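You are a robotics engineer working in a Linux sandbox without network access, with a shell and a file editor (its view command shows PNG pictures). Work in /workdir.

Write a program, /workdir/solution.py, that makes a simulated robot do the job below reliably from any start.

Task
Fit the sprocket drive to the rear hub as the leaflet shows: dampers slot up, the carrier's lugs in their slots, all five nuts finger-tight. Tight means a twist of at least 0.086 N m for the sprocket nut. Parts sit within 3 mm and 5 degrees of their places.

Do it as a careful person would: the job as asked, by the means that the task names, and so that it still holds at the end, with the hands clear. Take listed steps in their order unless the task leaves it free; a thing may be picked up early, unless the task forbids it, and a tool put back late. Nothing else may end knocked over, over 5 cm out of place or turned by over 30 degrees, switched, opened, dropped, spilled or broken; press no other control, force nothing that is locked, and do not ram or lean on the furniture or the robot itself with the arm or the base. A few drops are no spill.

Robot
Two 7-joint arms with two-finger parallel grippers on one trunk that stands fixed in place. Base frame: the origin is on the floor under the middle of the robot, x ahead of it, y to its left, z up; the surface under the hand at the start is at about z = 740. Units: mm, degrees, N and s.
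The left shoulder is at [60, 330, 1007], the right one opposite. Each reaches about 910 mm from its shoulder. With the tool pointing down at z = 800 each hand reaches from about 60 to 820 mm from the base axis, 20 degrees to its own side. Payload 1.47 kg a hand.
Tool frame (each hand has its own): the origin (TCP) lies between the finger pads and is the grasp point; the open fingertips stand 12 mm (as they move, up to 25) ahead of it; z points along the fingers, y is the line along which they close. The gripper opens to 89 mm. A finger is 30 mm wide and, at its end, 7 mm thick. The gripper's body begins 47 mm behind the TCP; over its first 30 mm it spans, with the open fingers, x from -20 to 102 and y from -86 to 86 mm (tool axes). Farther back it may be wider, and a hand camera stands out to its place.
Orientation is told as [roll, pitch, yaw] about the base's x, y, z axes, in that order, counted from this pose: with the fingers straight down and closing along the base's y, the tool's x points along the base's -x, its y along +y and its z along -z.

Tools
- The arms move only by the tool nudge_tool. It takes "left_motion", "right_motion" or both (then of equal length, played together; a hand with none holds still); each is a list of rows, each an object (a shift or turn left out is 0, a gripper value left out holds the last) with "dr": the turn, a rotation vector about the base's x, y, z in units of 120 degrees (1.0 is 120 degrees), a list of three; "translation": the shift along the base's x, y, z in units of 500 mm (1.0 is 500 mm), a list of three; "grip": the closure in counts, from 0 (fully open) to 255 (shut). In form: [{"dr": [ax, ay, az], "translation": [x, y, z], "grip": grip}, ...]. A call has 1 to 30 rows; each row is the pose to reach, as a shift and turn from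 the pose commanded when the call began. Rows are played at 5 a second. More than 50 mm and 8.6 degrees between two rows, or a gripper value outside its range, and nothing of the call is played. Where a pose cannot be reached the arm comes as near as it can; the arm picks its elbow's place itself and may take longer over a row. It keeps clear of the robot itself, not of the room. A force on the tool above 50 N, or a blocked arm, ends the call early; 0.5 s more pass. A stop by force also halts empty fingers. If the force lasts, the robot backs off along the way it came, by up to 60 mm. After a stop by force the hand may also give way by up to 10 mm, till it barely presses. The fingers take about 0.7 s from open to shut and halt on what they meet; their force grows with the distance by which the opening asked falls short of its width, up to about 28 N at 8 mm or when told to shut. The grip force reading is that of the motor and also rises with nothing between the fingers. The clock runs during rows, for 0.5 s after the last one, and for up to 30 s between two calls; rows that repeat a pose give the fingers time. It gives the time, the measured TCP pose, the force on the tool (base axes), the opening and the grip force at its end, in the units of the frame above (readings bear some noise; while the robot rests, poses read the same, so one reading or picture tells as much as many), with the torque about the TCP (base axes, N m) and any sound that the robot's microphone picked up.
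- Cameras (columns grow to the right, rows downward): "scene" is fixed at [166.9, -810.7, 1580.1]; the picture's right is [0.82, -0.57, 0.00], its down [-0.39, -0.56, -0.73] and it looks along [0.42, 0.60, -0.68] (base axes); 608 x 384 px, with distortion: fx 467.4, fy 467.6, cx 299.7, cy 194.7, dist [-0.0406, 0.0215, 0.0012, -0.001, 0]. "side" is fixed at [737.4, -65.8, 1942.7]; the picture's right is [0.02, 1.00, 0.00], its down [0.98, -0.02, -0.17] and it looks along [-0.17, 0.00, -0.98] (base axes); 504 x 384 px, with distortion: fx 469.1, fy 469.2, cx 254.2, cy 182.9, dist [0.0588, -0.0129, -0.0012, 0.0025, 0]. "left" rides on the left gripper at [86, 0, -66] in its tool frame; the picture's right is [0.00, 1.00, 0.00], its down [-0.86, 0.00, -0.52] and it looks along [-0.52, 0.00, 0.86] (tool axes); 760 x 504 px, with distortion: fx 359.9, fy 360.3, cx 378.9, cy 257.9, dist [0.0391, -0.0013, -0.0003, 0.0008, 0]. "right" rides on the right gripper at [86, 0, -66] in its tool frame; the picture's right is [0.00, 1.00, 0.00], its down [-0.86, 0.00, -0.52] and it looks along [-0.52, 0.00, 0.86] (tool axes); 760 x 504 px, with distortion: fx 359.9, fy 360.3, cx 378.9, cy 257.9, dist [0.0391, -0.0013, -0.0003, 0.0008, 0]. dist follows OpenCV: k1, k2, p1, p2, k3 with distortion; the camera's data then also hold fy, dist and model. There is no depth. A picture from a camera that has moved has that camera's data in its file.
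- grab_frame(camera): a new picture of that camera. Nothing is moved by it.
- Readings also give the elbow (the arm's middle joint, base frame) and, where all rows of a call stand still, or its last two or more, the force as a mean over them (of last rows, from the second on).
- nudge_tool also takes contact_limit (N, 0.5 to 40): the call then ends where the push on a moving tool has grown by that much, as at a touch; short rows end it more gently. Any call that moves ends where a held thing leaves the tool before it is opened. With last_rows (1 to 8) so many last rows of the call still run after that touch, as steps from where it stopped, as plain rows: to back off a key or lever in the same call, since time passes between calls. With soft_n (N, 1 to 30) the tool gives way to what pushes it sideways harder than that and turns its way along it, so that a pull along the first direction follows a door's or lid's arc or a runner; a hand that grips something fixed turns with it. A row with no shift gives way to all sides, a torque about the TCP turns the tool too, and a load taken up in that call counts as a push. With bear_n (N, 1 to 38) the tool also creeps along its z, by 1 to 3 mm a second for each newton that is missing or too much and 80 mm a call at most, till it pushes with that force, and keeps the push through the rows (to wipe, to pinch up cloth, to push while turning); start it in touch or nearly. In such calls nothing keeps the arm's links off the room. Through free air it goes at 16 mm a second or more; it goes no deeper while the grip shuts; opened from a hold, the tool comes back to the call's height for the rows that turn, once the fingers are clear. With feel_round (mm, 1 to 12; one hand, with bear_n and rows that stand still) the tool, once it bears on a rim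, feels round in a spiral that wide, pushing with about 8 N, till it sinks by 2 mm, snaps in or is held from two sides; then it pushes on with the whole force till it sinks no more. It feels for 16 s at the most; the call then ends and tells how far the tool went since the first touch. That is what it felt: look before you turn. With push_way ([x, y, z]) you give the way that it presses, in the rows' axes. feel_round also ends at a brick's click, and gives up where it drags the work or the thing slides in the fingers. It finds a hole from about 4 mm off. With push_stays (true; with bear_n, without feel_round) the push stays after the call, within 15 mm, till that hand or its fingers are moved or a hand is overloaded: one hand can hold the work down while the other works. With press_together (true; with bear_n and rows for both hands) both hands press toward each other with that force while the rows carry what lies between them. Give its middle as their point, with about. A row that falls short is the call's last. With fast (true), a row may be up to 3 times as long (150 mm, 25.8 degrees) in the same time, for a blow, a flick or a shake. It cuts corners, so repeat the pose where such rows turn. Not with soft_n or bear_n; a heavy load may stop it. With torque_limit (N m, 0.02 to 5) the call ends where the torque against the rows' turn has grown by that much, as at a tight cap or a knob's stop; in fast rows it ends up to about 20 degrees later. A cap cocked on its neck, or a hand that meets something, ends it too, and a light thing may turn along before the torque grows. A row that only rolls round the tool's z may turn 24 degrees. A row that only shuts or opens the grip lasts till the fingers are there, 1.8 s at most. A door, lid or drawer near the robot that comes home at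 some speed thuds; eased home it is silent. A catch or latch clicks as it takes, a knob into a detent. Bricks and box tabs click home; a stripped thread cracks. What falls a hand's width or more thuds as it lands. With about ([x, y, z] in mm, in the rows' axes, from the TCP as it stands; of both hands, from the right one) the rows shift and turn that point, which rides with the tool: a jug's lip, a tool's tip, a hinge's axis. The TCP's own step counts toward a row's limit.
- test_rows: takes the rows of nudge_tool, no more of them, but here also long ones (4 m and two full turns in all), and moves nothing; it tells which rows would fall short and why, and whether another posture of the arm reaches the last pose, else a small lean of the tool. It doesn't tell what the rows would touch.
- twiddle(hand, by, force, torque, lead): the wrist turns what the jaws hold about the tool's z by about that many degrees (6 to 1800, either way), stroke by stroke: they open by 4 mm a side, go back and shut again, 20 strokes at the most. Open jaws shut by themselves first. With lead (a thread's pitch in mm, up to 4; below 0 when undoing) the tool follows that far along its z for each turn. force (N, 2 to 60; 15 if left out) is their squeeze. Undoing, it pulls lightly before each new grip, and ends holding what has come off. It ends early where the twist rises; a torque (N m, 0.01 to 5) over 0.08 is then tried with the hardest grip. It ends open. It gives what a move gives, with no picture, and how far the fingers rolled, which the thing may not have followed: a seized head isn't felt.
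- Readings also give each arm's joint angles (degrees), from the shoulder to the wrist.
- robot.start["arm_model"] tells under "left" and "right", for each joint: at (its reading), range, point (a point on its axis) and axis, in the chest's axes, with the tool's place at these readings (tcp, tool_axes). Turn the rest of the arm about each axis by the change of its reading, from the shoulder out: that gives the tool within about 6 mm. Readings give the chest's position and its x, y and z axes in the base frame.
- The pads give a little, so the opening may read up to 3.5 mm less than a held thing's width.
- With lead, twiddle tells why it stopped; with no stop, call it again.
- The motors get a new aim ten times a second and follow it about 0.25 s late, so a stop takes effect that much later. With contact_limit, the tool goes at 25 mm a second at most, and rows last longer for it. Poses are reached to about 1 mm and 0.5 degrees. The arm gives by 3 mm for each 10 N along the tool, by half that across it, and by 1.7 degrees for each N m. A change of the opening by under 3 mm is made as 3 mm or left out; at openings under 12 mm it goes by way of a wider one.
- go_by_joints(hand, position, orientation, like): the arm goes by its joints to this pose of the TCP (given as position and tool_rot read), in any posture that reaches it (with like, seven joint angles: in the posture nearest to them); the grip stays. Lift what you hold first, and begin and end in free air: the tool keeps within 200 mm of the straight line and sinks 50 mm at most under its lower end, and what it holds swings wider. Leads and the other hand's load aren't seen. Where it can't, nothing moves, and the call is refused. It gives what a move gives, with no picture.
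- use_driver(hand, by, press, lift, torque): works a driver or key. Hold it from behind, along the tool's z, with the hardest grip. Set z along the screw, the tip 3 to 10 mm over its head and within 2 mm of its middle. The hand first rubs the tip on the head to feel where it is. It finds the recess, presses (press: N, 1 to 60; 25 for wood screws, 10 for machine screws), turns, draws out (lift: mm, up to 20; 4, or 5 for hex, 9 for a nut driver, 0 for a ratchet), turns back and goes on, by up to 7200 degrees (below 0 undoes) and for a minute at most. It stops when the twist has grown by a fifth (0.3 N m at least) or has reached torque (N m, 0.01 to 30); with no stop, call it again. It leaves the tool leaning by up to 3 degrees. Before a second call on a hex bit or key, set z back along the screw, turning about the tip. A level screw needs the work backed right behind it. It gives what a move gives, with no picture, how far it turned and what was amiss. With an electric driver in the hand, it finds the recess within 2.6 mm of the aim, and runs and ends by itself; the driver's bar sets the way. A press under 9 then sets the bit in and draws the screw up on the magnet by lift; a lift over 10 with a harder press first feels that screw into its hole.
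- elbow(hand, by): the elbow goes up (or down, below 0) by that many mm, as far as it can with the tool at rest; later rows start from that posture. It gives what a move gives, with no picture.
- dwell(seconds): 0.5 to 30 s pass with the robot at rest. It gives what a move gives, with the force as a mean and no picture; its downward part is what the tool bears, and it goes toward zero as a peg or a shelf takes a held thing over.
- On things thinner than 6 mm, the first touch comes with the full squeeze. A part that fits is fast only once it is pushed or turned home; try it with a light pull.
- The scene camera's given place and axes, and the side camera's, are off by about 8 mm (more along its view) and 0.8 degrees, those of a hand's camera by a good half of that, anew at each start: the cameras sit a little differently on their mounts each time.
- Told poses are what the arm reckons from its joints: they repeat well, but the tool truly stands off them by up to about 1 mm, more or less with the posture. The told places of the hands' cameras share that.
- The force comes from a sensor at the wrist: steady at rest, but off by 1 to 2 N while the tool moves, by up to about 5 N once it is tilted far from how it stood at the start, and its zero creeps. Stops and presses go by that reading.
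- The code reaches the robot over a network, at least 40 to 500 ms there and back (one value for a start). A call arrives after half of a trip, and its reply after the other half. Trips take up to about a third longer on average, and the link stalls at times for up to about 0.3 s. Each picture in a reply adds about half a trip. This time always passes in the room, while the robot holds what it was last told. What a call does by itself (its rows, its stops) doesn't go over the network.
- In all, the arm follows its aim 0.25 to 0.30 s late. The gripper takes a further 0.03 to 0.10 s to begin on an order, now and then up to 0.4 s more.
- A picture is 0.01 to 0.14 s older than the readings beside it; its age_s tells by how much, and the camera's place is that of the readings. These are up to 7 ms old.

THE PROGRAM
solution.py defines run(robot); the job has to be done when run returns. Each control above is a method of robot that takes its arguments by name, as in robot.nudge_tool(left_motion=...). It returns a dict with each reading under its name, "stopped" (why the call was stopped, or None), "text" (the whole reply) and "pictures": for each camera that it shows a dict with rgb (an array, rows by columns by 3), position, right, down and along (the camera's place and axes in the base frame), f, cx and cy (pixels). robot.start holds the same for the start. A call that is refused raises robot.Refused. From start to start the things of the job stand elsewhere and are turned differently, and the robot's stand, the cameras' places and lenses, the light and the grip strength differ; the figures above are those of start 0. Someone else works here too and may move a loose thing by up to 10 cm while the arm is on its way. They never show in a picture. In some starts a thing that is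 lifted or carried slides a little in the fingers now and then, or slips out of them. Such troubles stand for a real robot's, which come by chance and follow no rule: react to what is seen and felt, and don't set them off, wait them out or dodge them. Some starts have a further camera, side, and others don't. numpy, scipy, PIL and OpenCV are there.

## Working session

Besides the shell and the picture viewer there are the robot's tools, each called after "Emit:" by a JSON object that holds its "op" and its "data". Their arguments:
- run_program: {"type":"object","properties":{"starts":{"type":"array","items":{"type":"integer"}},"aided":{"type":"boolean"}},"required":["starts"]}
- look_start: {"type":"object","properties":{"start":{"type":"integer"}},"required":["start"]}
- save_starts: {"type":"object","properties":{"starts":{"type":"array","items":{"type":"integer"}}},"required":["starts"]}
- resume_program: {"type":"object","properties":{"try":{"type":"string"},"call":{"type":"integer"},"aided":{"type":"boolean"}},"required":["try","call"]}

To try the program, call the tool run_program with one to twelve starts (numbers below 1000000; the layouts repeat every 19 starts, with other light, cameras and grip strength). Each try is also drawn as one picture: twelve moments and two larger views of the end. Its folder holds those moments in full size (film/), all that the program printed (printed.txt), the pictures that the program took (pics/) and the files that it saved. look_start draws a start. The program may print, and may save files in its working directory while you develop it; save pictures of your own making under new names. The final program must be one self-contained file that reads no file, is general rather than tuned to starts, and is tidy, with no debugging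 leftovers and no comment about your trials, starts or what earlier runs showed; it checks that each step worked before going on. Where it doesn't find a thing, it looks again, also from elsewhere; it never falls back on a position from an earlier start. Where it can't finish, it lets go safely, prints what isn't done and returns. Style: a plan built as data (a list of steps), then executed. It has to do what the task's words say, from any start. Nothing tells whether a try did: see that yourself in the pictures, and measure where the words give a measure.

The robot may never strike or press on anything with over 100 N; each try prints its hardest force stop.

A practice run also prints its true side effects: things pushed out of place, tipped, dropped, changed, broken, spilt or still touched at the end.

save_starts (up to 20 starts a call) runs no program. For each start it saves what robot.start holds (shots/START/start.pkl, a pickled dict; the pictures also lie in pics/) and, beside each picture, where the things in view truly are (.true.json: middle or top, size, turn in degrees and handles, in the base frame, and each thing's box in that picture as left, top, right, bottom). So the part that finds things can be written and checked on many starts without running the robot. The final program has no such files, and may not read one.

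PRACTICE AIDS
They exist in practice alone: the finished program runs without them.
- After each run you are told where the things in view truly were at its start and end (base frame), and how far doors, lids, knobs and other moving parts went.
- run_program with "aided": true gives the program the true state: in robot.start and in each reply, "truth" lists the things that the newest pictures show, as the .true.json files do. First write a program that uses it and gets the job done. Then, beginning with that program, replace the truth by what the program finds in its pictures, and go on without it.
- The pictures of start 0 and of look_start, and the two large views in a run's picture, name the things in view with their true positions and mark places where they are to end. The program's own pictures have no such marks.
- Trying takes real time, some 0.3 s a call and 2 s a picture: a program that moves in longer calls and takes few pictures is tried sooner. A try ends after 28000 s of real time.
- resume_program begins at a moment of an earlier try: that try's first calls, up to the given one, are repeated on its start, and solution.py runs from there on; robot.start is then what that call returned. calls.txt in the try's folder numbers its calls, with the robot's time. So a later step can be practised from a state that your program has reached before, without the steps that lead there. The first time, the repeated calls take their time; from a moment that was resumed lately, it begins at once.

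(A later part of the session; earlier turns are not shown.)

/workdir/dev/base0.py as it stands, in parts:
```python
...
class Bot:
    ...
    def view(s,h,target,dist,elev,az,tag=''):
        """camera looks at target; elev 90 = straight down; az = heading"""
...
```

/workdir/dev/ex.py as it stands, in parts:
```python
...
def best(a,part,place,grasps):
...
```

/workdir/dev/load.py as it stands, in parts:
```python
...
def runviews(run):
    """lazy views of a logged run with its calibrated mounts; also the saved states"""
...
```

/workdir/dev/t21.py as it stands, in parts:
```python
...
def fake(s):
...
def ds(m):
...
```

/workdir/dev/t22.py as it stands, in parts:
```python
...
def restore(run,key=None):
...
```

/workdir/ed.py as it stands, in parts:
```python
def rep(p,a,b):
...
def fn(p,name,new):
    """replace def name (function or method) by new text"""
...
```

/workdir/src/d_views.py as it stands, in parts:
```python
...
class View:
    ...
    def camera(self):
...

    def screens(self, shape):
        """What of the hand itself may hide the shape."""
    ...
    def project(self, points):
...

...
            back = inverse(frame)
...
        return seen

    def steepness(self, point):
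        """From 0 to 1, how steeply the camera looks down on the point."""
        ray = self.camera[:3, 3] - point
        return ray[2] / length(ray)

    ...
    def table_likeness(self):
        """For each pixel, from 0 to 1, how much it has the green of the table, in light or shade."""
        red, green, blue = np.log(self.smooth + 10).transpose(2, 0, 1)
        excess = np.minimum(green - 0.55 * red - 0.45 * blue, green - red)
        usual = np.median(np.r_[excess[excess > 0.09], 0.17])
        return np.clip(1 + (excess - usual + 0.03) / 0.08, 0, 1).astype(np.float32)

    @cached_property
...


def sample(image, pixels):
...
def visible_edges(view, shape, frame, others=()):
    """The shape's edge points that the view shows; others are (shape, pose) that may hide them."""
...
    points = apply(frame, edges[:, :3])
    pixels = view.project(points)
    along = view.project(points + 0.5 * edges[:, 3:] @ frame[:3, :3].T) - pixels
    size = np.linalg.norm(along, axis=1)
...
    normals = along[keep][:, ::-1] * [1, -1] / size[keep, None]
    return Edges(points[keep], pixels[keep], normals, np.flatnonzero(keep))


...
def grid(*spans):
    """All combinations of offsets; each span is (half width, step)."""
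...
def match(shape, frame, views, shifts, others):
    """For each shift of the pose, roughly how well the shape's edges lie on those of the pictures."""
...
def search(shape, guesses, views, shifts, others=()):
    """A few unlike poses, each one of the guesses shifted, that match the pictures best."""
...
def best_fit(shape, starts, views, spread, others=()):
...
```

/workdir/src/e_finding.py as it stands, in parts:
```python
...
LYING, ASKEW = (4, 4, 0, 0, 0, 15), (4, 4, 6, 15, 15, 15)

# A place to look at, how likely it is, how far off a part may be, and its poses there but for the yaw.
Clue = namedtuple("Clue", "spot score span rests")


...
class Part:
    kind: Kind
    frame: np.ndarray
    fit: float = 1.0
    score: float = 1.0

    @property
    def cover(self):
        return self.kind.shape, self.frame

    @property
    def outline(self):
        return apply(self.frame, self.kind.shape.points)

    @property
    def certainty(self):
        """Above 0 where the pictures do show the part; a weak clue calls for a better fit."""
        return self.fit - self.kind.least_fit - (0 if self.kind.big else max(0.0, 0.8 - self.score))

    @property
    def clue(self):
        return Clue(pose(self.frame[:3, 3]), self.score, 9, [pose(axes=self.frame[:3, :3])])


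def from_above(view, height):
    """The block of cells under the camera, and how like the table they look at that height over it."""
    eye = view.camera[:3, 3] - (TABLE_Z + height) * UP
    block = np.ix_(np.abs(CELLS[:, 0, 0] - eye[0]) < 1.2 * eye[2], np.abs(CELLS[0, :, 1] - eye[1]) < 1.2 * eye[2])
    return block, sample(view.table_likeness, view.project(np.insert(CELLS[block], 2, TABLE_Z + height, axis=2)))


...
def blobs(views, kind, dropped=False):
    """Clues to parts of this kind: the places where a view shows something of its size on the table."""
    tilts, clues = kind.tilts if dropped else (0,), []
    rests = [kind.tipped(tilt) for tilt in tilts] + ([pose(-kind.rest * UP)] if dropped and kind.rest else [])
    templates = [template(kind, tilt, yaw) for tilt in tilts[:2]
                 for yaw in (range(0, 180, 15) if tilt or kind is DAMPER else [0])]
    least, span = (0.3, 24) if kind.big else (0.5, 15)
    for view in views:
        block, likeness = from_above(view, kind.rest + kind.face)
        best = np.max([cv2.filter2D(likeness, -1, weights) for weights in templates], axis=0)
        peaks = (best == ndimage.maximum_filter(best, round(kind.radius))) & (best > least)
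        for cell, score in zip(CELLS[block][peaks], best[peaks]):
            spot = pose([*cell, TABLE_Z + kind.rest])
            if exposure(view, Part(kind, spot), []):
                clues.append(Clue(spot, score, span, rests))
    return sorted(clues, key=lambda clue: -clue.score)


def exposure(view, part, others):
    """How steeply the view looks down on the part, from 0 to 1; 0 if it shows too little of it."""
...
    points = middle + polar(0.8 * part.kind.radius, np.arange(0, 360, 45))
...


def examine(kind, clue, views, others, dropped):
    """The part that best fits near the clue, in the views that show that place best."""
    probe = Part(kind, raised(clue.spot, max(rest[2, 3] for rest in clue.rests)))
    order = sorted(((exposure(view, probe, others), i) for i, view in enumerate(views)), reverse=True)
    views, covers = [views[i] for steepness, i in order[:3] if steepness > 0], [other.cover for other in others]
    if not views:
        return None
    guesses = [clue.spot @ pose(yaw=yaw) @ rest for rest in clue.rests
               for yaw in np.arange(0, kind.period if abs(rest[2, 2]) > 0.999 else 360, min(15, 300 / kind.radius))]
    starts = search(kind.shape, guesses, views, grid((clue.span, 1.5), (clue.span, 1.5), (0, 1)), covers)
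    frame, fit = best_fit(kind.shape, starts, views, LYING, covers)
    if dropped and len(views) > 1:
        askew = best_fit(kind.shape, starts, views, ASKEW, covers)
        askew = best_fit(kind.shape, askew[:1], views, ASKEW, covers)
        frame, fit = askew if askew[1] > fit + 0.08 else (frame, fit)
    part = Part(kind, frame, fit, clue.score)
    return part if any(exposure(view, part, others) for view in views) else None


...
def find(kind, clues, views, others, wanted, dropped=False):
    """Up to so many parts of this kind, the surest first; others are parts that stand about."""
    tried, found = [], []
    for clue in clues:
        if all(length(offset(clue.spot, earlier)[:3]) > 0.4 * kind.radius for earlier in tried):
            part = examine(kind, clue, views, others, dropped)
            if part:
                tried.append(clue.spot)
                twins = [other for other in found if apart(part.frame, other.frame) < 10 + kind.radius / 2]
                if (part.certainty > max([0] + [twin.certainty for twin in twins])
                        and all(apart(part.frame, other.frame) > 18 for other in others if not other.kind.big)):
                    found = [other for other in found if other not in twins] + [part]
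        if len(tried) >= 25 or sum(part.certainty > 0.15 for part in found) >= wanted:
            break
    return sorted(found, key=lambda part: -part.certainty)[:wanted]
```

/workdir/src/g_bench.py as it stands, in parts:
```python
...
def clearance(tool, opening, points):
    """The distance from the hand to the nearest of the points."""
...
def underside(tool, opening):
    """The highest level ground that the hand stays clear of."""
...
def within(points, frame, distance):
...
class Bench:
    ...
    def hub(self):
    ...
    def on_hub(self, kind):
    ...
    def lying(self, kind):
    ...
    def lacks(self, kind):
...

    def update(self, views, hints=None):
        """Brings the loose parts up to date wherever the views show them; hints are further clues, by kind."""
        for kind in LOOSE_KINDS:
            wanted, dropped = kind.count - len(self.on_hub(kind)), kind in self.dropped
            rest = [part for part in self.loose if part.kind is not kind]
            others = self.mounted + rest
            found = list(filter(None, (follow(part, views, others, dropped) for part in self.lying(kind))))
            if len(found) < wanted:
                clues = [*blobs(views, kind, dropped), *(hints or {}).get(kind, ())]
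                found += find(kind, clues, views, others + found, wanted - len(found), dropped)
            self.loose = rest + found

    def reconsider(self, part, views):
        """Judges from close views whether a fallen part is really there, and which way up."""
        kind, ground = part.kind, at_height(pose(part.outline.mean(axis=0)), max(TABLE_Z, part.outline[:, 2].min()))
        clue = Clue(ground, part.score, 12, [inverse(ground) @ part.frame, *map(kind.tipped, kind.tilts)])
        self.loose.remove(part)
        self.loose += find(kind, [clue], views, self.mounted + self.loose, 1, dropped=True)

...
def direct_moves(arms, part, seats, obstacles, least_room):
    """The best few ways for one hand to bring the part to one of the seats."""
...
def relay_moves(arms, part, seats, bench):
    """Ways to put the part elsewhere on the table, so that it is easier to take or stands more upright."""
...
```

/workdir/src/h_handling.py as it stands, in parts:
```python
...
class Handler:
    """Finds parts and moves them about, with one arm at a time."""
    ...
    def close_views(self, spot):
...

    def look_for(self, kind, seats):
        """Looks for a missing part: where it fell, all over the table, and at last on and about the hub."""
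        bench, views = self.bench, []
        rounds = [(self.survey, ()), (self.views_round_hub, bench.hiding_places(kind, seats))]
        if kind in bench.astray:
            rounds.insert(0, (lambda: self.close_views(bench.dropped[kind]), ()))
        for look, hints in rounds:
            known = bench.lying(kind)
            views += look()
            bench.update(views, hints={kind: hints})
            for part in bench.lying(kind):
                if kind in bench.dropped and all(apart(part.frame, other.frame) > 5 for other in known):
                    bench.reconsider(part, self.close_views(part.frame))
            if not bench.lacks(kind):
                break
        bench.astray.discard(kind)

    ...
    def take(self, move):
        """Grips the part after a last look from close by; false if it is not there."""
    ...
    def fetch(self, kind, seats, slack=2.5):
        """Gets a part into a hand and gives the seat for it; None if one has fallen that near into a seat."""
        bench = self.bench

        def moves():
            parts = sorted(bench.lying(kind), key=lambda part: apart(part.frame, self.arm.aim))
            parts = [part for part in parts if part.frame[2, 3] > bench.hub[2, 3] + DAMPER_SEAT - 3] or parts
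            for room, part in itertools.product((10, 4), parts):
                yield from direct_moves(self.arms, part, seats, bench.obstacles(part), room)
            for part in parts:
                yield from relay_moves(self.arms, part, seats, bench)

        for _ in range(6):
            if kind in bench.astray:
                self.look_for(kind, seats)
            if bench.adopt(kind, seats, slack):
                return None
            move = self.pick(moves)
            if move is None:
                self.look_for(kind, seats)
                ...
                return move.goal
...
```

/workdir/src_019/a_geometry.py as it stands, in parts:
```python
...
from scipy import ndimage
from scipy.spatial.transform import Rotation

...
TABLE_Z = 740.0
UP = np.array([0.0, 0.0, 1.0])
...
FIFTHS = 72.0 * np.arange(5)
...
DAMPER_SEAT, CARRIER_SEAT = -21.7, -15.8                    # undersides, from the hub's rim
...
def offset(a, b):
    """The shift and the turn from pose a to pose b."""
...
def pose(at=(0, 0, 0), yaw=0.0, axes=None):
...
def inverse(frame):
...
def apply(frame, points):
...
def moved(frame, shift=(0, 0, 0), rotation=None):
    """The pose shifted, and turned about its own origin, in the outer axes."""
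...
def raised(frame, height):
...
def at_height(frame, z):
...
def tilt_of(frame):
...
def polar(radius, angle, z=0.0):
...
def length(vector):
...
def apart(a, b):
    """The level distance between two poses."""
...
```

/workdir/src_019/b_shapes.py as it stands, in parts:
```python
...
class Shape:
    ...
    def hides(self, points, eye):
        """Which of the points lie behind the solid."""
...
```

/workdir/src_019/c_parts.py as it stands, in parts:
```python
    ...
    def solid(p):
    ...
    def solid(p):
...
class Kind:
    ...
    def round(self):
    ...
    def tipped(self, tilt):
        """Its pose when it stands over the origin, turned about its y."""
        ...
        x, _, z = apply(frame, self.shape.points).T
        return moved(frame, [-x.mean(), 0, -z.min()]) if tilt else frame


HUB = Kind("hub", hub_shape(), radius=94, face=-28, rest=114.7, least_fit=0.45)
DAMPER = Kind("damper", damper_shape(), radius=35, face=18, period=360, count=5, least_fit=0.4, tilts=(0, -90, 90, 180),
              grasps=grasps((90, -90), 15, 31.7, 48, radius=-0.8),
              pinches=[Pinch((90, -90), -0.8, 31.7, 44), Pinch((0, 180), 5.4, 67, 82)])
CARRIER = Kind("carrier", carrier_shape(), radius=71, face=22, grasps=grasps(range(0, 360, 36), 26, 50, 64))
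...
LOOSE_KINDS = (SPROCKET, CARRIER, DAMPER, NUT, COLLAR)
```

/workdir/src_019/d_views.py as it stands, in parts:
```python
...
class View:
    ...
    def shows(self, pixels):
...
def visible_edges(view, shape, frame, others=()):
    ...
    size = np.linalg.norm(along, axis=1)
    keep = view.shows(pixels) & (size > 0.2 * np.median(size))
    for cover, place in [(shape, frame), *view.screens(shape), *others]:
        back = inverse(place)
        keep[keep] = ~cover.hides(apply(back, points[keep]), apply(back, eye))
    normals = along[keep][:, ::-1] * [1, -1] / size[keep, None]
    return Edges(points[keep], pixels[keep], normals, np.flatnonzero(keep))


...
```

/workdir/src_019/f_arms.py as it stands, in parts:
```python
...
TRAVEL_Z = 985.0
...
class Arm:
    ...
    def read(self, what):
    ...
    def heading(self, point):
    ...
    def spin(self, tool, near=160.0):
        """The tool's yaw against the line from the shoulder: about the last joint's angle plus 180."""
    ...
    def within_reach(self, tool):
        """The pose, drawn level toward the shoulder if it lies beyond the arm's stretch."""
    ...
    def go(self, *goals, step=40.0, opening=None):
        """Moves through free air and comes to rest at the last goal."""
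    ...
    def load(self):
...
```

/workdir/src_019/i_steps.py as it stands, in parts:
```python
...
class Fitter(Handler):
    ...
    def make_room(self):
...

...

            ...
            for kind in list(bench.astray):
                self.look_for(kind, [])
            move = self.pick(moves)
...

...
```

View /workdir/v/a.png

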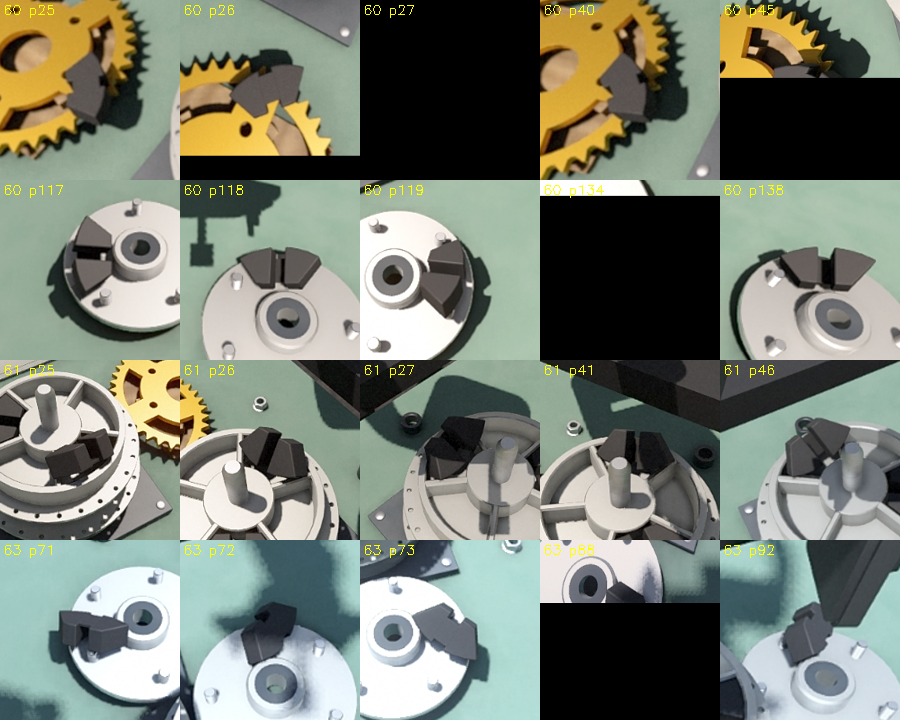

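```bash
cd /workdir && cat > e.py <<'EOF'
from ed import *
rep('d_views.py','''    def steepness(self, point):''','''    def sees(self, points, covers):
        """Which of the points lie in the picture and behind none of the covers, each a (shape, pose)."""
        seen = self.shows(self.project(points))
        for shape, frame in covers:
            back = inverse(frame)
            seen[seen] = ~shape.hides(apply(back, points[seen]), apply(back, self.camera[:3, 3]))
        return seen

    def steepness(self, point):''')
rep('d_views.py','''    keep = view.shows(pixels) & (size > 0.2 * np.median(size))
    for cover, place in [(shape, frame), *view.screens(shape), *others]:
        back = inverse(place)
        keep[keep] = ~cover.hides(apply(back, points[keep]), apply(back, eye))
''','''    keep = (size > 0.2 * np.median(size)) & view.sees(points, [(shape, frame), *view.screens(shape), *others])
''')
rep('d_views.py','''    eye = view.camera[:3, 3]
    edges = shape.edges(apply(inverse(frame), eye))
''','''    edges = shape.edges(apply(inverse(frame), view.camera[:3, 3]))
''')
fn('d_views.py','shows','')
rep('d_views.py','''        seen = self.shows(self.project(points))
''','''        pixels = self.project(points)
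        seen = ((pixels > 4) & (pixels < np.array(self.smooth.shape[1::-1]) - 5)).all(axis=-1)
''')
rep('d_views.py','''        return np.clip(1 + (excess - usual + 0.03) / 0.08, 0, 1).astype(np.float32)
''','''        return np.clip(1 + (excess - usual + 0.03) / 0.08, 0, 1).astype(np.float32)

    @cached_property
    def blackness(self):
        """For each pixel, from 0 to 1, how much darker it is than the lit table, if it has another colour."""
        brightness = self.smooth.max(axis=2)
        lit = np.percentile(np.r_[brightness[self.table_likeness > 0.9], 150], 80)
        return (np.clip(2.5 - 3.3 * brightness / lit, 0, 1) * (1 - self.table_likeness)).astype(np.float32)
''')
fn('e_finding.py','exposure','''
def exposure(view, part, others):
    """How steeply the view looks down on the part, from 0 to 1; 0 if it shows too little of it."""
    middle = apply(part.frame, part.kind.face * UP)
    points = middle + polar(0.8 * part.kind.radius, np.arange(0, 360, 45))
    share = view.sees(points, [*view.screens(part.kind.shape), *(other.cover for other in others)]).mean()
    return view.steepness(middle) * share if share > 0.6 and view.steepness(middle) > 0.7 else 0.0
''')
EOF
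python3 e.py; cd dev; cat > t24.py <<'EOF'
from t22 import *
from crops import crop
VOXEL=4.
ATTITUDES=Rotation.random(5000,random_state=0).as_matrix()
def lumps(views,kind,support,others):
    half=VOXEL*math.ceil((support.kind.radius+60)/VOXEL); height=VOXEL*math.ceil((support.outline[:,2].max()+(20 if support.kind is HUB else 50)-TABLE_Z)/2/VOXEL)
    points=grid((half,VOXEL),(half,VOXEL),(height,VOXEL))+[*support.frame[:2,3],TABLE_Z+height]
    n=round(2*half/VOXEL)+1
    views=sorted(views,key=lambda v:length(v.camera[:3,3]-support.frame[:3,3]))[:14]
    black=np.array([sample(v.blackness,v.project(points).reshape(n,-1,2)).ravel() for v in views])
    some=black.sum(0)>1.5
    seen=np.array([v.sees(points[some],[*v.screens(kind.shape),*(o.cover for o in others)]) for v in views])
    vol=np.zeros(len(points),np.float32); vol[some]=(black[:,some]*seen).sum(0)/(seen.sum(0)+.5)
    vol=vol.reshape(n,n,-1)**2
    dens=ndimage.gaussian_filter(vol,(3.5,3.5,2),mode='constant')
    peaks=np.flatnonzero((dens==ndimage.maximum_filter(dens,9))&(dens>.12))
    return vol,points,sorted(((dens.flat[i],points[i]) for i in peaks),key=lambda x:-x[0])
def guesses(kind,vol,points,peak):
    body=grid((35,7),(35,7),(24.5,7)); body=body[kind.shape.solid(body)]; mid=body.mean(0)
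    shifts=grid((3,1),(3,1),(3,1)).astype(int); st=np.array(vol.strides)//vol.itemsize
    cells=np.round(((body-mid)@ATTITUDES.transpose(0,2,1)+peak-points[0])/VOXEL).astype(int)@st
    sc=np.array([vol.take(cells+s,mode='clip').mean(1) for s in shifts@st])
    order=np.argsort(-sc.max(0))[:400]
    return sc.max(),[pose(peak+VOXEL*shifts[sc[:,i].argmax()]-ATTITUDES[i]@mid,axes=ATTITUDES[i]) for i in order]
CASES=[('020_start60',25,48),('020_start60',117,140),('020_start61',25,48),('020_start63',71,94),('020_start60',83,106),('020_start62',24,50),('020_start63',99,122),('018_start46',-12,0)]
if __name__=='__main__':
  for run,a,z in CASES[int(sys.argv[1])::2]:
    get,S,P=runviews(run); I=[i%len(P) for i in range(a,z)]; V=[get(i) for i in I]
    b=restore(run,min(S,key=lambda k:abs(S[k]['pic']-a)) if a>0 else None)
    th=[t for t in {tuple(t['centre']):t for i in I for t in P[i]['truth'] if 'damper' in t['name']}.values() if all(length(p.frame[:2,3]-t['centre'][:2])>8 for p in b.mounted+b.loose)]
    print(run,a,[(t['centre'],t['tilt']) for t in th]); others=b.mounted+b.loose
    for sup in [p for p in others if p.kind.big]:
        t0=time.time(); vol,pts,pk=lumps(V,DAMPER,sup,others); t1=time.time()
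        for d,p in pk[:5]:
            s,G=guesses(DAMPER,vol,pts,p); probe=Part(DAMPER,pose(p-10*UP))
            W=[V[i] for e,i in sorted(((exposure(v,probe,others),i) for i,v in enumerate(V)),reverse=True)[:3] if e>0]; cov=[o.cover for o in others]
            if not W: print('   ',sup.kind.name,round(d,2),p.round(),round(s,2),'unseen'); continue
            st=search(DAMPER.shape,G,W,grid((4.5,1.5),(4.5,1.5),(6,3)),cov); T,f=best_fit(DAMPER.shape,st,W,ASKEW,cov); T,f=best_fit(DAMPER.shape,[T],W,ASKEW,cov)
            print('   ',sup.kind.name,round(d,2),p.round(),round(s,2),'->',Part(DAMPER,T).outline.mean(0).round(),round(tilt_of(T)),round(f,2),f'{t1-t0:.0f}s {time.time()-t1:.0f}s',flush=True)
EOF
export OMP_NUM_THREADS=1; (timeout 570 python3 t24.py 0 > /tmp/o1 2>&1 &  timeout 570 python3 t24.py 1 > /tmp/o2 2>&1; wait); cat /tmp/o1 /tmp/o2
```

```text
020_start60 25 [([649.0, -223.0, 776.0], 180)]
    hub 0.67 [528.  22. 756.] 0.82 -> [528.  20. 766.] 98 0.33 10s 3s
    hub 0.46 [512. -82. 752.] 0.76 -> [509. -74. 756.] 98 0.47 10s 7s
    hub 0.27 [452.  82. 916.] 0.46 -> [455.  88. 909.] 114 0.34 10s 10s
    hub 0.24 [492. -22. 900.] 0.38 -> [506. -20. 912.] 79 0.4 10s 13s
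    hub 0.22 [ 652. -202.  780.] 0.43 -> [ 655. -202.  774.] 80 0.36 10s 17s
    sprocket 0.56 [ 640. -221.  776.] 0.76 -> [ 649. -223.  777.] 174 0.8 2s 4s
    sprocket 0.3 [ 660. -333.  748.] 0.48 unseen
    sprocket 0.21 [ 584. -369.  748.] 0.34 unseen
    sprocket 0.21 [ 708. -273.  748.] 0.35 unseen
    sprocket 0.14 [ 716. -357.  748.] 0.28 unseen
    carrier 0.41 [555.  40. 756.] 0.82 -> [543.  44. 760.] 81 0.37 2s 3s
    carrier 0.41 [563. 276. 768.] 0.73 -> [563. 289. 750.] 1 0.94 2s 7s
    carrier 0.38 [635. 272. 764.] 0.59 -> [638. 281. 750.] 0 0.77 2s 11s
    carrier 0.24 [655. 160. 784.] 0.42 -> [659. 167. 767.] 100 0.52 2s 14s
    carrier 0.17 [591. 216. 816.] 0.26 -> [591. 208. 810.] 93 0.32 2s 18s
020_start61 25 [([402.0, -12.0, 863.0], 48)]
    hub 0.72 [402.  -8. 856.] 0.93 -> [401. -12. 863.] 47 0.73 16s 4s
    hub 0.67 [386.  76. 756.] 0.84 -> [397.  86. 766.] 80 0.42 16s 8s
    hub 0.5 [474.  36. 864.] 0.68 -> [478.  39. 845.] 7 0.83 16s 13s
    hub 0.41 [470.  88. 752.] 0.7 -> [476.  88. 758.] 116 0.52 16s 16s
    hub 0.37 [334.  32. 912.] 0.55 -> [344.  35. 920.] 145 0.38 16s 21s
    sprocket 0.28 [ 493. -237.  748.] 0.47 unseen
    sprocket 0.25 [ 481. -101.  752.] 0.37 -> [ 479. -104.  777.] 79 0.7 4s 1s
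    sprocket 0.23 [ 549. -169.  748.] 0.38 unseen
    sprocket 0.23 [ 413. -173.  748.] 0.39 -> [ 421. -181.  748.] 129 0.61 4s 6s
    sprocket 0.2 [ 425. -269.  748.] 0.34 unseen
    carrier 0.26 [468. 274. 784.] 0.42 -> [470. 278. 766.] 94 0.55 1s 5s
    carrier 0.13 [416. 406. 768.] 0.25 -> [411. 408. 778.] 79 0.37 1s 8s
    carrier 0.13 [440. 398. 828.] 0.22 -> [434. 393. 832.] 115 0.33 1s 12s
020_start60 83 [([554.0, -23.0, 866.0], 1), ([649.0, -223.0, 776.0], 180)]
    hub 0.69 [528.  22. 756.] 0.82 -> [521.  31. 744.] 174 0.46 12s 4s
    hub 0.67 [552. -22. 856.] 0.84 -> [554. -23. 865.] 1 0.81 12s 8s
    hub 0.42 [512. -82. 752.] 0.71 -> [507. -82. 754.] 83 0.5 12s 11s
    hub 0.28 [492. -14. 904.] 0.46 -> [506.  -4. 916.] 88 0.39 12s 15s
    hub 0.24 [ 648. -198.  788.] 0.45 -> [ 644. -200.  778.] 102 0.43 12s 18s
    sprocket 0.54 [ 639. -221.  772.] 0.74 -> [ 650. -223.  776.] 178 0.79 1s 4s
    sprocket 0.28 [ 659. -333.  748.] 0.46 unseen
    sprocket 0.21 [ 583. -369.  748.] 0.34 unseen
    sprocket 0.19 [ 707. -269.  748.] 0.33 unseen
    sprocket 0.14 [ 719. -349.  748.] 0.29 unseen
    carrier 0.41 [634. 272. 764.] 0.64 -> [637. 282. 750.] 1 0.77 1s 4s
    carrier 0.41 [554.  40. 756.] 0.82 -> [533.  40. 754.] 101 0.47 1s 7s
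    carrier 0.26 [654. 160. 788.] 0.43 -> [651. 160. 768.] 89 0.49 1s 10s
    carrier 0.13 [782. 140. 812.] 0.22 -> [787. 144. 798.] 102 0.5 1s 13s
020_start63 99 [([478.0, 220.0, 775.0], 180), ([390.0, 281.0, 784.0], 143)]
    hub 0.57 [379. 171. 756.] 0.79 -> [376. 172. 763.] 90 0.39 10s 4s
    hub 0.52 [479. 219. 776.] 0.75 -> [480. 219. 775.] 178 0.8 10s 8s
    hub 0.44 [479. 135. 860.] 0.58 -> [478. 139. 846.] 10 0.86 10s 13s
    hub 0.4 [495.  87. 860.] 0.55 -> [497.  87. 845.] 9 0.82 10s 17s
    hub 0.37 [307.  43. 912.] 0.57 -> [307.  25. 904.] 121 0.37 10s 20s
    sprocket 0.37 [ 622. -149.  768.] 0.5 -> [ 625. -150.  751.] 3 0.84 1s 3s
    sprocket 0.22 [ 506. -237.  748.] 0.37 unseen
    sprocket 0.19 [ 454. -169.  748.] 0.31 unseen
    sprocket 0.18 [ 414. -181.  748.] 0.31 -> [ 417. -177.  744.] 148 0.53 1s 7s
    sprocket 0.16 [ 554. -165.  748.] 0.29 unseen
    carrier 0.66 [391. 280. 780.] 0.92 -> [390. 280. 783.] 143 0.76 3s 4s
    carrier 0.61 [383. 172. 756.] 0.81 -> [378. 176. 755.] 89 0.41 3s 7s
    carrier 0.52 [479. 216. 780.] 0.75 -> [479. 218. 776.] 178 0.8 3s 11s
020_start60 117 [([618.0, 184.0, 783.0], 23), ([649.0, -223.0, 776.0], 180)]
    hub 0.7 [528.  22. 756.] 0.84 -> [523.  10. 768.] 106 0.37 11s 3s
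    hub 0.48 [560. -62. 860.] 0.6 -> [557. -64. 847.] 20 0.59 11s 8s
    hub 0.44 [516. -90. 752.] 0.72 -> [509. -82. 756.] 96 0.52 11s 11s
    hub 0.23 [468. -46. 916.] 0.33 -> [485. -44. 918.] 55 0.21 11s 15s
    hub 0.22 [552.  10. 836.] 0.42 -> [554.  11. 820.] 78 0.53 11s 18s
    sprocket 0.55 [ 644. -221.  776.] 0.74 -> [ 650. -223.  776.] 179 0.85 1s 4s
    sprocket 0.26 [ 664. -329.  748.] 0.42 unseen
    sprocket 0.2 [ 584. -369.  748.] 0.31 unseen
    sprocket 0.2 [ 708. -265.  748.] 0.32 unseen
    sprocket 0.18 [ 564. -273.  748.] 0.3 -> [ 577. -274.  754.] 130 0.56 1s 7s
    carrier 0.62 [618. 185. 780.] 0.81 -> [618. 184. 783.] 23 0.86 2s 4s
    carrier 0.42 [554.  41. 756.] 0.84 -> [550.  47. 751.] 78 0.41 2s 7s
020_start63 71 [([390.0, 281.0, 784.0], 143)]
    hub 0.55 [383. 171. 756.] 0.79 -> [370. 161. 753.] 168 0.48 9s 3s
    hub 0.45 [479. 135. 860.] 0.61 -> [480. 136. 851.] 13 0.62 9s 8s
    hub 0.4 [495.  87. 860.] 0.54 -> [497.  87. 844.] 8 0.88 9s 13s
    hub 0.38 [311.  79. 912.] 0.54 -> [297.  92. 904.] 118 0.46 9s 16s
    hub 0.37 [307. -17. 912.] 0.59 -> [308. -29. 907.] 121 0.47 9s 19s
    sprocket 0.37 [ 622. -148.  768.] 0.5 -> [ 625. -151.  749.] 2 0.82 1s 3s
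    sprocket 0.22 [ 454. -168.  748.] 0.38 unseen
    sprocket 0.22 [ 510. -236.  748.] 0.38 unseen
    sprocket 0.17 [ 554. -164.  748.] 0.29 unseen
    sprocket 0.17 [ 466. -124.  748.] 0.31 -> [ 455. -126.  744.] 170 0.58 1s 8s
    carrier 0.66 [391. 280. 780.] 0.92 -> [391. 280. 784.] 143 0.75 3s 4s
    carrier 0.65 [387. 172. 756.] 0.84 -> [381. 173. 747.] 164 0.48 3s 7s
    carrier 0.34 [559. 312. 768.] 0.54 -> [566. 316. 750.] 1 0.8 3s 11s
020_start62 24 [([13.0, -288.0, 11.0], 0)]
    hub 0.62 [424.  10. 756.] 0.84 -> [436.  26. 755.] 90 0.41 14s 4s
    hub 0.48 [384. -38. 908.] 0.61 -> [384. -45. 911.] 100 0.43 14s 8s
    hub 0.46 [412. -82. 756.] 0.76 -> [408. -76. 754.] 85 0.67 14s 11s
    hub 0.34 [ 388. -154.  908.] 0.43 -> [ 401. -158.  916.] 88 0.26 14s 14s
    hub 0.33 [364.  58. 908.] 0.43 -> [358.  72. 914.] 66 0.2 14s 17s
    sprocket 0.3 [ 431. -115.  756.] 0.56 -> [ 432. -106.  779.] 86 0.57 2s 3s
    sprocket 0.22 [ 551. -287.  748.] 0.38 unseen
    sprocket 0.18 [ 599. -223.  748.] 0.31 unseen
    sprocket 0.18 [ 499. -215.  748.] 0.31 unseen
    sprocket 0.17 [ 607. -311.  748.] 0.33 unseen
    carrier 0.5 [553. 225. 776.] 0.71 -> [549. 225. 764.] 156 0.54 1s 4s
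018_start46 -12 [([378.0, 269.0, 768.0], 73), ([257.0, 602.0, 751.0], 0)]
    hub 0.56 [377. 272. 756.] 0.74 -> [378. 272. 771.] 74 0.66 2s 3s
    hub 0.47 [453. 156. 868.] 0.7 -> [451. 156. 881.] 114 0.47 2s 7s
    hub 0.45 [481. 244. 868.] 0.65 -> [480. 238. 850.] 6 0.73 2s 9s
    hub 0.43 [397. 120. 756.] 0.6 -> [407. 132. 753.] 54 0.8 2s 10s
    hub 0.42 [413. 184. 868.] 0.64 -> [407. 186. 847.] 4 0.74 2s 14s
    sprocket 0.16 [ 495. -155.  744.] 0.29 unseen
    sprocket 0.16 [455. -71. 748.] 0.3 unseen
    sprocket 0.13 [ 427. -175.  748.] 0.23 -> [ 441. -174.  737.] 17 0.59 0s 2s
    carrier 0.22 [433. 444. 788.] 0.38 -> [429. 440. 774.] 89 0.61 0s 3s
```

```bash
cd /workdir; cat > e.py <<'EOF'
from ed import *
rep('e_finding.py','''# A place to look at, how likely it is, how far off a part may be, and its poses there but for the yaw.
Clue = namedtuple("Clue", "spot score span rests")
''','''VOXEL = 4.0
ATTITUDES = Rotation.random(5000, 0).as_matrix()

# A place to look at, how likely it is, the poses that a part may have there, and how far off it may be.
Clue = namedtuple("Clue", "spot score poses span depth", defaults=[0])
''')
rep('e_finding.py','''        return Clue(pose(self.frame[:3, 3]), self.score, 9, [pose(axes=self.frame[:3, :3])])''',
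'''        return Clue(pose(self.frame[:3, 3]), self.score, self.kind.turned([pose(axes=self.frame[:3, :3])]), 9)''')
rep('c_parts.py','''        return moved(frame, [-x.mean(), 0, -z.min()]) if tilt else frame
''','''        return moved(frame, [-x.mean(), 0, -z.min()]) if tilt else frame

    def turned(self, poses):
        """The poses at every yaw about the origin that makes a difference."""
        return [pose(yaw=yaw) @ frame for frame in poses
                for yaw in np.arange(0, self.period if abs(frame[2, 2]) > 0.999 else 360, min(15, 300 / self.radius))]
''')
rep('e_finding.py','''    rests = [kind.tipped(tilt) for tilt in tilts] + ([pose(-kind.rest * UP)] if dropped and kind.rest else [])
''','''    poses = kind.turned([*map(kind.tipped, tilts), *([pose(-kind.rest * UP)] if dropped and kind.rest else [])])
''')
rep('e_finding.py','Clue(spot, score, span, rests))','Clue(spot, score, poses, span))')
rep('e_finding.py','''def exposure(view''','''def lumps(views, kind, support, others):
    """Clues to a black part that lies anyhow on or beside the support: room that is black from all sides."""
    half, height = (VOXEL * math.ceil(size / VOXEL)
                    for size in (support.kind.radius + 60, (min(support.outline[:, 2].max(), 870) + 50 - TABLE_Z) / 2))
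    points = grid((half, VOXEL), (half, VOXEL), (height, VOXEL)) + [*support.frame[:2, 3], TABLE_Z + height]
    side = round(2 * half / VOXEL) + 1
    views = sorted(views, key=lambda view: length(view.camera[:3, 3] - support.frame[:3, 3]))[:14]
    black = np.array([sample(view.blackness, view.project(points).reshape(side, -1, 2)).ravel() for view in views])
    some, volume = black.sum(axis=0) > 1.5, np.zeros((side, side, len(points) // side ** 2), np.float32)
    seen = np.array([view.sees(points[some], [*view.screens(kind.shape), *(other.cover for other in others)])
                     for view in views])
    volume.flat[some] = ((black[:, some] * seen).sum(axis=0) / (seen.sum(axis=0) + 0.5)) ** 2

    body = grid(*[(kind.radius, kind.radius / 5)] * 3) + kind.radius / 10 * UP
    body = body[kind.shape.solid(body)]
    middle, shifts = body.mean(axis=0), grid(*[(3, 1)] * 3).astype(int)
    strides = np.array(volume.strides) // volume.itemsize
    density = ndimage.gaussian_filter(volume, (3.5, 3.5, 2), mode="constant")
    for peak in points[((density == ndimage.maximum_filter(density, 9)) & (density > 0.3)).ravel()]:
        cells = np.round(((body - middle) @ ATTITUDES + peak - points[0]) / VOXEL).astype(int) @ strides
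        scores = np.array([volume.take(cells + shift, mode="clip").mean(axis=1) for shift in shifts @ strides])
        if scores.max() > 0.55:
            poses = [pose(VOXEL * shifts[scores[:, i].argmax()] - middle @ ATTITUDES[i], axes=ATTITUDES[i].T)
                     for i in np.argsort(-scores.max(axis=0))[:400]]
            yield Clue(pose(peak), 0.55, poses, 4.5, 6)


def exposure(view''')
fn('e_finding.py','examine','''
def examine(kind, clue, views, others, dropped):
    """The part that best fits near the clue, in the views that show that place best."""
    guesses = [clue.spot @ frame for frame in clue.poses]
    order = sorted(((exposure(view, Part(kind, guesses[0]), others), i) for i, view in enumerate(views)), reverse=True)
    views, covers = [views[i] for steepness, i in order[:3] if steepness > 0], [other.cover for other in others]
    if not views:
        return None
    starts = search(kind.shape, guesses, views, grid((clue.span, 1.5), (clue.span, 1.5), (clue.depth, 3)), covers)
    frame, fit = best_fit(kind.shape, starts, views, ASKEW if clue.depth else LYING, covers)
    if dropped and len(views) > 1:
        askew = best_fit(kind.shape, starts, views, ASKEW, covers)
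        askew = best_fit(kind.shape, askew[:1], views, ASKEW, covers)
        frame, fit = askew if askew[1] > fit + (0 if clue.depth else 0.08) else (frame, fit)
    part = Part(kind, frame, fit, clue.score)
    return part if any(exposure(view, part, others) for view in views) else None
''')
rep('g_bench.py','''        clue = Clue(ground, part.score, 12, [inverse(ground) @ part.frame, *map(kind.tipped, kind.tilts)])
''','''        clue = Clue(ground, part.score, kind.turned([inverse(ground) @ part.frame, *map(kind.tipped, kind.tilts)]), 12)
''')
fn('g_bench.py','hiding_places','''
    def hiding_places(self, kind, views):
        """Clues to where a fallen part may lie other than on the bare table."""
        parts, fall, poses = self.mounted + self.loose, self.dropped[kind], kind.turned(map(kind.tipped, kind.tilts))
        if kind is DAMPER:
            return [clue for support in parts if support.kind.big for clue in lumps(views, kind, support, parts)]
        top = [part for part in self.mounted if part.kind.big][-1]
        level = top.frame[2, 3] + max(0, top.kind.face + 1)
        rings = [(self.hub, 0, 360, level + 9, 24), (fall, 0, 360, TABLE_Z + 12, 12), (fall, 55, 60, TABLE_Z + 12, 12)]
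        if not kind.big:
            rings += [(self.hub, 45, 72, level + 3, 9), (self.hub, 85, 36, level, 6),
                      (self.hub, 120, 24, TABLE_Z + 6, 6)]
        clues = [Clue(at_height(pose(middle[:3, 3] + polar(radius, angle)), z), 0.7, poses, 30, depth)
                 for middle, radius, step, z, depth in rings for angle in range(0, 360, step)]
        return sorted(clues, key=lambda clue: apart(clue.spot, fall))
''')
rep('g_bench.py','''    def update(self, views, hints=None):
        """Brings the loose parts up to date wherever the views show them; hints are further clues, by kind."""''',
'''    def update(self, views, hidden=None):
        """Brings the loose parts up to date wherever the views show them; the hidden kind may lie anywhere."""''')
rep('g_bench.py','''                clues = [*blobs(views, kind, dropped), *(hints or {}).get(kind, ())]
''','''                clues = blobs(views, kind, dropped)
                if dropped and kind is hidden:
                    clues = clues[:8] + self.hiding_places(kind, views)
''')
rep('e_finding.py','len(tried) >= 25','len(tried) >= (45 if dropped else 25)')
fn('h_handling.py','look_for','''
    def look_for(self, kind):
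        """Looks for a missing part: where it fell, all over the table, and at last on and about the hub."""
        bench, views, looks = self.bench, [], [self.survey, self.views_round_hub]
        if kind in bench.astray:
            looks.insert(0, lambda: self.close_views(bench.dropped[kind]))
        for look in looks:
            known = bench.lying(kind)
            views += look()
            bench.update(views, hidden=kind if look is looks[-1] else None)
            for part in bench.lying(kind):
                if kind in bench.dropped and all(apart(part.frame, other.frame) > 5 for other in known):
                    bench.reconsider(part, self.close_views(part.frame))
            if not bench.lacks(kind):
                break
        bench.astray.discard(kind)
''')
s=open('src/h_handling.py').read().replace('self.look_for(kind, seats)','self.look_for(kind)'); open('src/h_handling.py','w').write(s)
rep('i_steps.py','self.look_for(kind, [])','self.look_for(kind)')
EOF
python3 e.py; cat > dev/t24.py <<'EOF'
from t22 import *
CASES=[('020_start60',25,48),('020_start60',117,140),('020_start61',25,48),('020_start63',71,94),('020_start60',83,106),('020_start62',24,50),('020_start63',99,122),('018_start46',-12,0)]
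for run,a,z in CASES[int(sys.argv[1])::2]:
    get,S,P=runviews(run); I=[i%len(P) for i in range(a,z)]; V=[get(i) for i in I]
    b=restore(run,min(S,key=lambda k:abs(S[k]['pic']-a)) if a>0 else None); b.dropped[DAMPER]=b.hub; old=b.mounted+b.loose
    th=[t for t in {tuple(t['centre']):t for i in I for t in P[i]['truth'] if 'damper' in t['name']}.values() if all(length(p.frame[:2,3]-t['centre'][:2])>8 for p in old)]
    t0=time.time(); b.update(V,DAMPER)
    print(run,a,[(t['centre'],t['tilt']) for t in th],'->',[(p.outline.mean(0).round().tolist(),round(tilt_of(p.frame)),round(p.fit,2)) for p in b.loose if all(apart(p.frame,q.frame)>8 for q in old)],round(time.time()-t0),flush=True)
EOF
cd dev; export OMP_NUM_THREADS=1; (timeout 570 python3 t24.py 0 > /tmp/o1 2>&1 &  timeout 570 python3 t24.py 1 > /tmp/o2 2>&1; wait); cat /tmp/o1 /tmp/o2 | sed 's/\.0//g'
cat > slips.py <<'EOF'
import glob,re,sys,math
for r in sys.argv[1:]:
  for f in sorted(glob.glob(f'/workdir/runs/{r}_*/printed.txt')):
    g=None; kind=''; out=[]
    for l in open(f):
        m=re.match(r"  ~ take \['(\w+)'",l)
        if m: kind=m[1]
        m=re.match(r"  #(\d+) (\w) nudge.* t ([\d.]+) (\[.*?\]) .* o ([\d.]+) ([\d.]+) j",l)
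        if not m: continue
        t,p,o,ff=float(m[3]),eval(m[4]),float(m[5]),float(m[6])
        if o>10 and ff>15: g=g or (t,p)
        else:
            if g and o<5: out.append(f"{kind} dz{p[2]-g[1][2]:.0f} d{math.dist(p[:2],g[1][:2]):.0f}")
            g=None
    if out: print(f.split('/')[3],'; '.join(out))
EOF
python3 slips.py 014 018 019
```

```text
020_start60 25 [([649, -223, 776], 180)] -> [([650, -223, 775], 179, 0.83)] 41
020_start61 25 [([402, -12, 863], 48)] -> [([401, -12, 863], 47, 0.73)] 44
020_start60 83 [([554, -23, 866], 1), ([649, -223, 776], 180)] -> [([554, -23, 865], 1, 0.81), ([650, -223, 776], 178, 0.79)] 50
020_start63 99 [([478, 220, 775], 180), ([390, 281, 784], 143)] -> [([479, 218, 776], 178, 0.8)] 53
020_start60 117 [([618, 184, 783], 23), ([649, -223, 776], 180)] -> [([618, 184, 783], 23, 0.86), ([650, -223, 776], 179, 0.86)] 46
020_start63 71 [([390, 281, 784], 143)] -> [([391, 280, 784], 143, 0.75)] 47
020_start62 24 [([13, -288, 11], 0)] -> [([428, -251, 745], 0, 0.85)] 54
018_start46 -12 [([378, 269, 768], 73), ([257, 602, 751], 0)] -> [([256, 602, 749], 0, 0.63)] 32
014_start5 carrier dz103 d1; carrier dz196 d134; nut dz219 d34
014_start7 damper dz126 d567
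018_start38 damper dz128 d424; damper dz107 d158
018_start42 nut dz181 d419; nut dz189 d395
018_start46 damper dz36 d149; damper dz135 d420
018_start48 damper dz19 d0
018_start49 damper dz30 d57; damper dz30 d113
018_start51 nut dz33 d57; nut dz51 d76
019_start49 nut dz146 d88
019_start53 collar dz93 d249; collar dz74 d1
```

```bash
cd /workdir && cat > e.py <<'EOF'
from ed import *
rep('e_finding.py','''    @property
    def certainty(self):''','''    def distance(self, other):
        return length(self.outline.mean(axis=0) - other.outline.mean(axis=0))

    @property
    def certainty(self):''')
rep('e_finding.py','''                twins = [other for other in found if apart(part.frame, other.frame) < 10 + kind.radius / 2]''','''                twins = [other for other in found if part.distance(other) < 10 + kind.radius / 2]''')
rep('e_finding.py','all(apart(part.frame, other.frame) > 18 for','all(part.distance(other) > 16 for')
rep('h_handling.py','all(apart(part.frame, other.frame) > 5 for other in known)','all(part.distance(other) > 5 for other in known)')
rep('a_geometry.py','from scipy.spatial.transform','from scipy.spatial import KDTree\nfrom scipy.spatial.transform')
fn('h_handling.py','carry','''
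    def route(self, goal):
        """Level stops on the way to the goal: the hand turns before it is over the hub, and goes round the axle."""
        arm, hub = self.arm, self.bench.hub
        goal = at_height(goal, arm.aim[2, 3])
        if apart(goal, hub) > HUB.radius or apart(arm.aim, hub) < HUB.radius:
            return [goal]
        back = offset(goal, arm.aim)[:3] / apart(goal, arm.aim)
        stops = [moved(goal, min(230, apart(goal, arm.aim)) * back)]
        aside, to_axle = np.cross(UP, back), offset(goal, hub)[:3] * [1, 1, 0]
        if not arm.held.kind.big and to_axle @ back > 15:
            stops.append(moved(goal, to_axle - math.copysign(56, to_axle @ aside) * aside))
        return [moved(stop, rotation=(arm.heading(stop[:3, 3]) - arm.heading(goal[:3, 3])) * UP)
                for stop in stops] + [goal]

    def carry(self, goal):
        """Takes the held part to the tool's goal, no higher than it must, so that a slip does little harm."""
        arm, held, bench = self.arm, self.arm.held, self.bench
        unseen = sum(map(bench.lacks, LOOSE_KINDS)) - 1
        obstacles, floor = bench.obstacles(), TABLE_Z + (22 if unseen else 2)

        def clear_height(tool):
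            near, outline = within(obstacles, tool, 400), apply(tool, held.outline)
            ground = near[KDTree(outline[:, :2]).query(near[:, :2])[0] < 15, 2].max(initial=floor)
            tool = raised(tool, 12 - min(outline[:, 2].min() - ground, underside(tool, arm.grasp.width) - floor))
            while tool[2, 3] < TRAVEL_Z and clearance(arm.within_reach(tool), arm.grasp.width, near) < 10:
                tool = raised(tool, 10)
            return tool[2, 3]

        way = [arm.aim, *arm.way(self.route(goal), step=28, swing=7.9)]
        heights = ndimage.maximum_filter1d([clear_height(tool) for tool in way], 3)
        heights = np.minimum(np.maximum.accumulate(heights), np.maximum.accumulate(heights[::-1])[::-1])
        arm.go(*map(at_height, way, heights), goal, step=30)
''')
EOF
python3 e.py; cd dev; cat >> t24.py <<'EOF'
    arms=fake(int(run[9:])); pockets=[b.hub@pose(yaw=36+y)@pose([47.5,0,DAMPER_SEAT]) for y in FIFTHS]; empty=[p for p in pockets if all(apart(p,q.frame)>20 for q in b.on_hub(DAMPER))]
    for p in b.lying(DAMPER):
        if all(apart(p.frame,q.frame)>8 for q in old):
            m=(direct_moves(arms,p,empty,b.obstacles(p),4) or [next(relay_moves(arms,p,empty,b),None)])[0]; print('    ',round(tilt_of(p.frame)),ds(m),m and (m.grasp.width,round(tilt_of(m.goal)),round(m.goal[2,3])))
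EOF
cat > a.py <<'EOF'
from t22 import *
b=restore('019_start42',min(k for k,v in pickle.load(gzip.open('../runs/019_start42/states.pkl')).items() if v['step']==2)); arms=fake(42)
H=Handler.__new__(Handler); H.arms=arms; H.bench=b; H.arm=a=arms[0]; p=b.lying(DAMPER)[0]; b.loose.remove(p)
for y in FIFTHS:
    seat=b.hub@pose(yaw=36+y)@pose([47.5,0,DAMPER_SEAT]); m=direct_moves(arms[:1],p,[seat],b.obstacles(),4)
    if not m: continue
    m=m[0]; a.aim=raised(p.frame@m.grasp.tool,15); a.readings['left_joint angles']=[0]*6+[a.spin(a.aim)-160]; a.held=Part(DAMPER,inverse(m.grasp.tool)); a.grasp=m.grasp
    a.go=lambda *g,**k:print([(round(apart(x,b.hub)),round((x@a.held.frame)[2,3])) for x in g[-13:]]); H.carry(raised(seat,32)@m.grasp.tool)
EOF
export OMP_NUM_THREADS=1; sed -i "s/,('020_start62',24,50),('020_start63',99,122),('018_start46',-12,0)//" t24.py; (timeout 570 python3 t24.py 0 > /tmp/o1 2>&1 &  timeout 570 python3 t24.py 1 > /tmp/o2 2>&1; python3 a.py; wait); cat /tmp/o1 /tmp/o2 | grep -v '^020'
```

```text
[(283, 754), (279, 754), (275, 754), (249, 754), (224, 772), (198, 772), (173, 794), (147, 841), (122, 867), (97, 867), (72, 867), (47, 867), (47, 865)]
[(265, 754), (248, 754), (231, 772), (206, 782), (181, 782), (157, 841), (132, 867), (109, 867), (86, 867), (66, 867), (51, 867), (47, 867), (47, 865)]
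[(211, 772), (186, 772), (161, 804), (135, 841), (111, 867), (88, 867), (69, 867), (57, 867), (56, 867), (45, 897), (41, 897), (47, 897), (47, 865)]
     179 r18lean22 (67, 102, 759)
     47 NONE None
     1 r17 (31.7, 0, 833)
     178 r17st689lean30 (67, 102, 760)
     23 l17lean18 (67, 0, 740)
     179 r17st684lean30 (67, 102, 760)
     143 l18lean8 (67, 90, 755)
```

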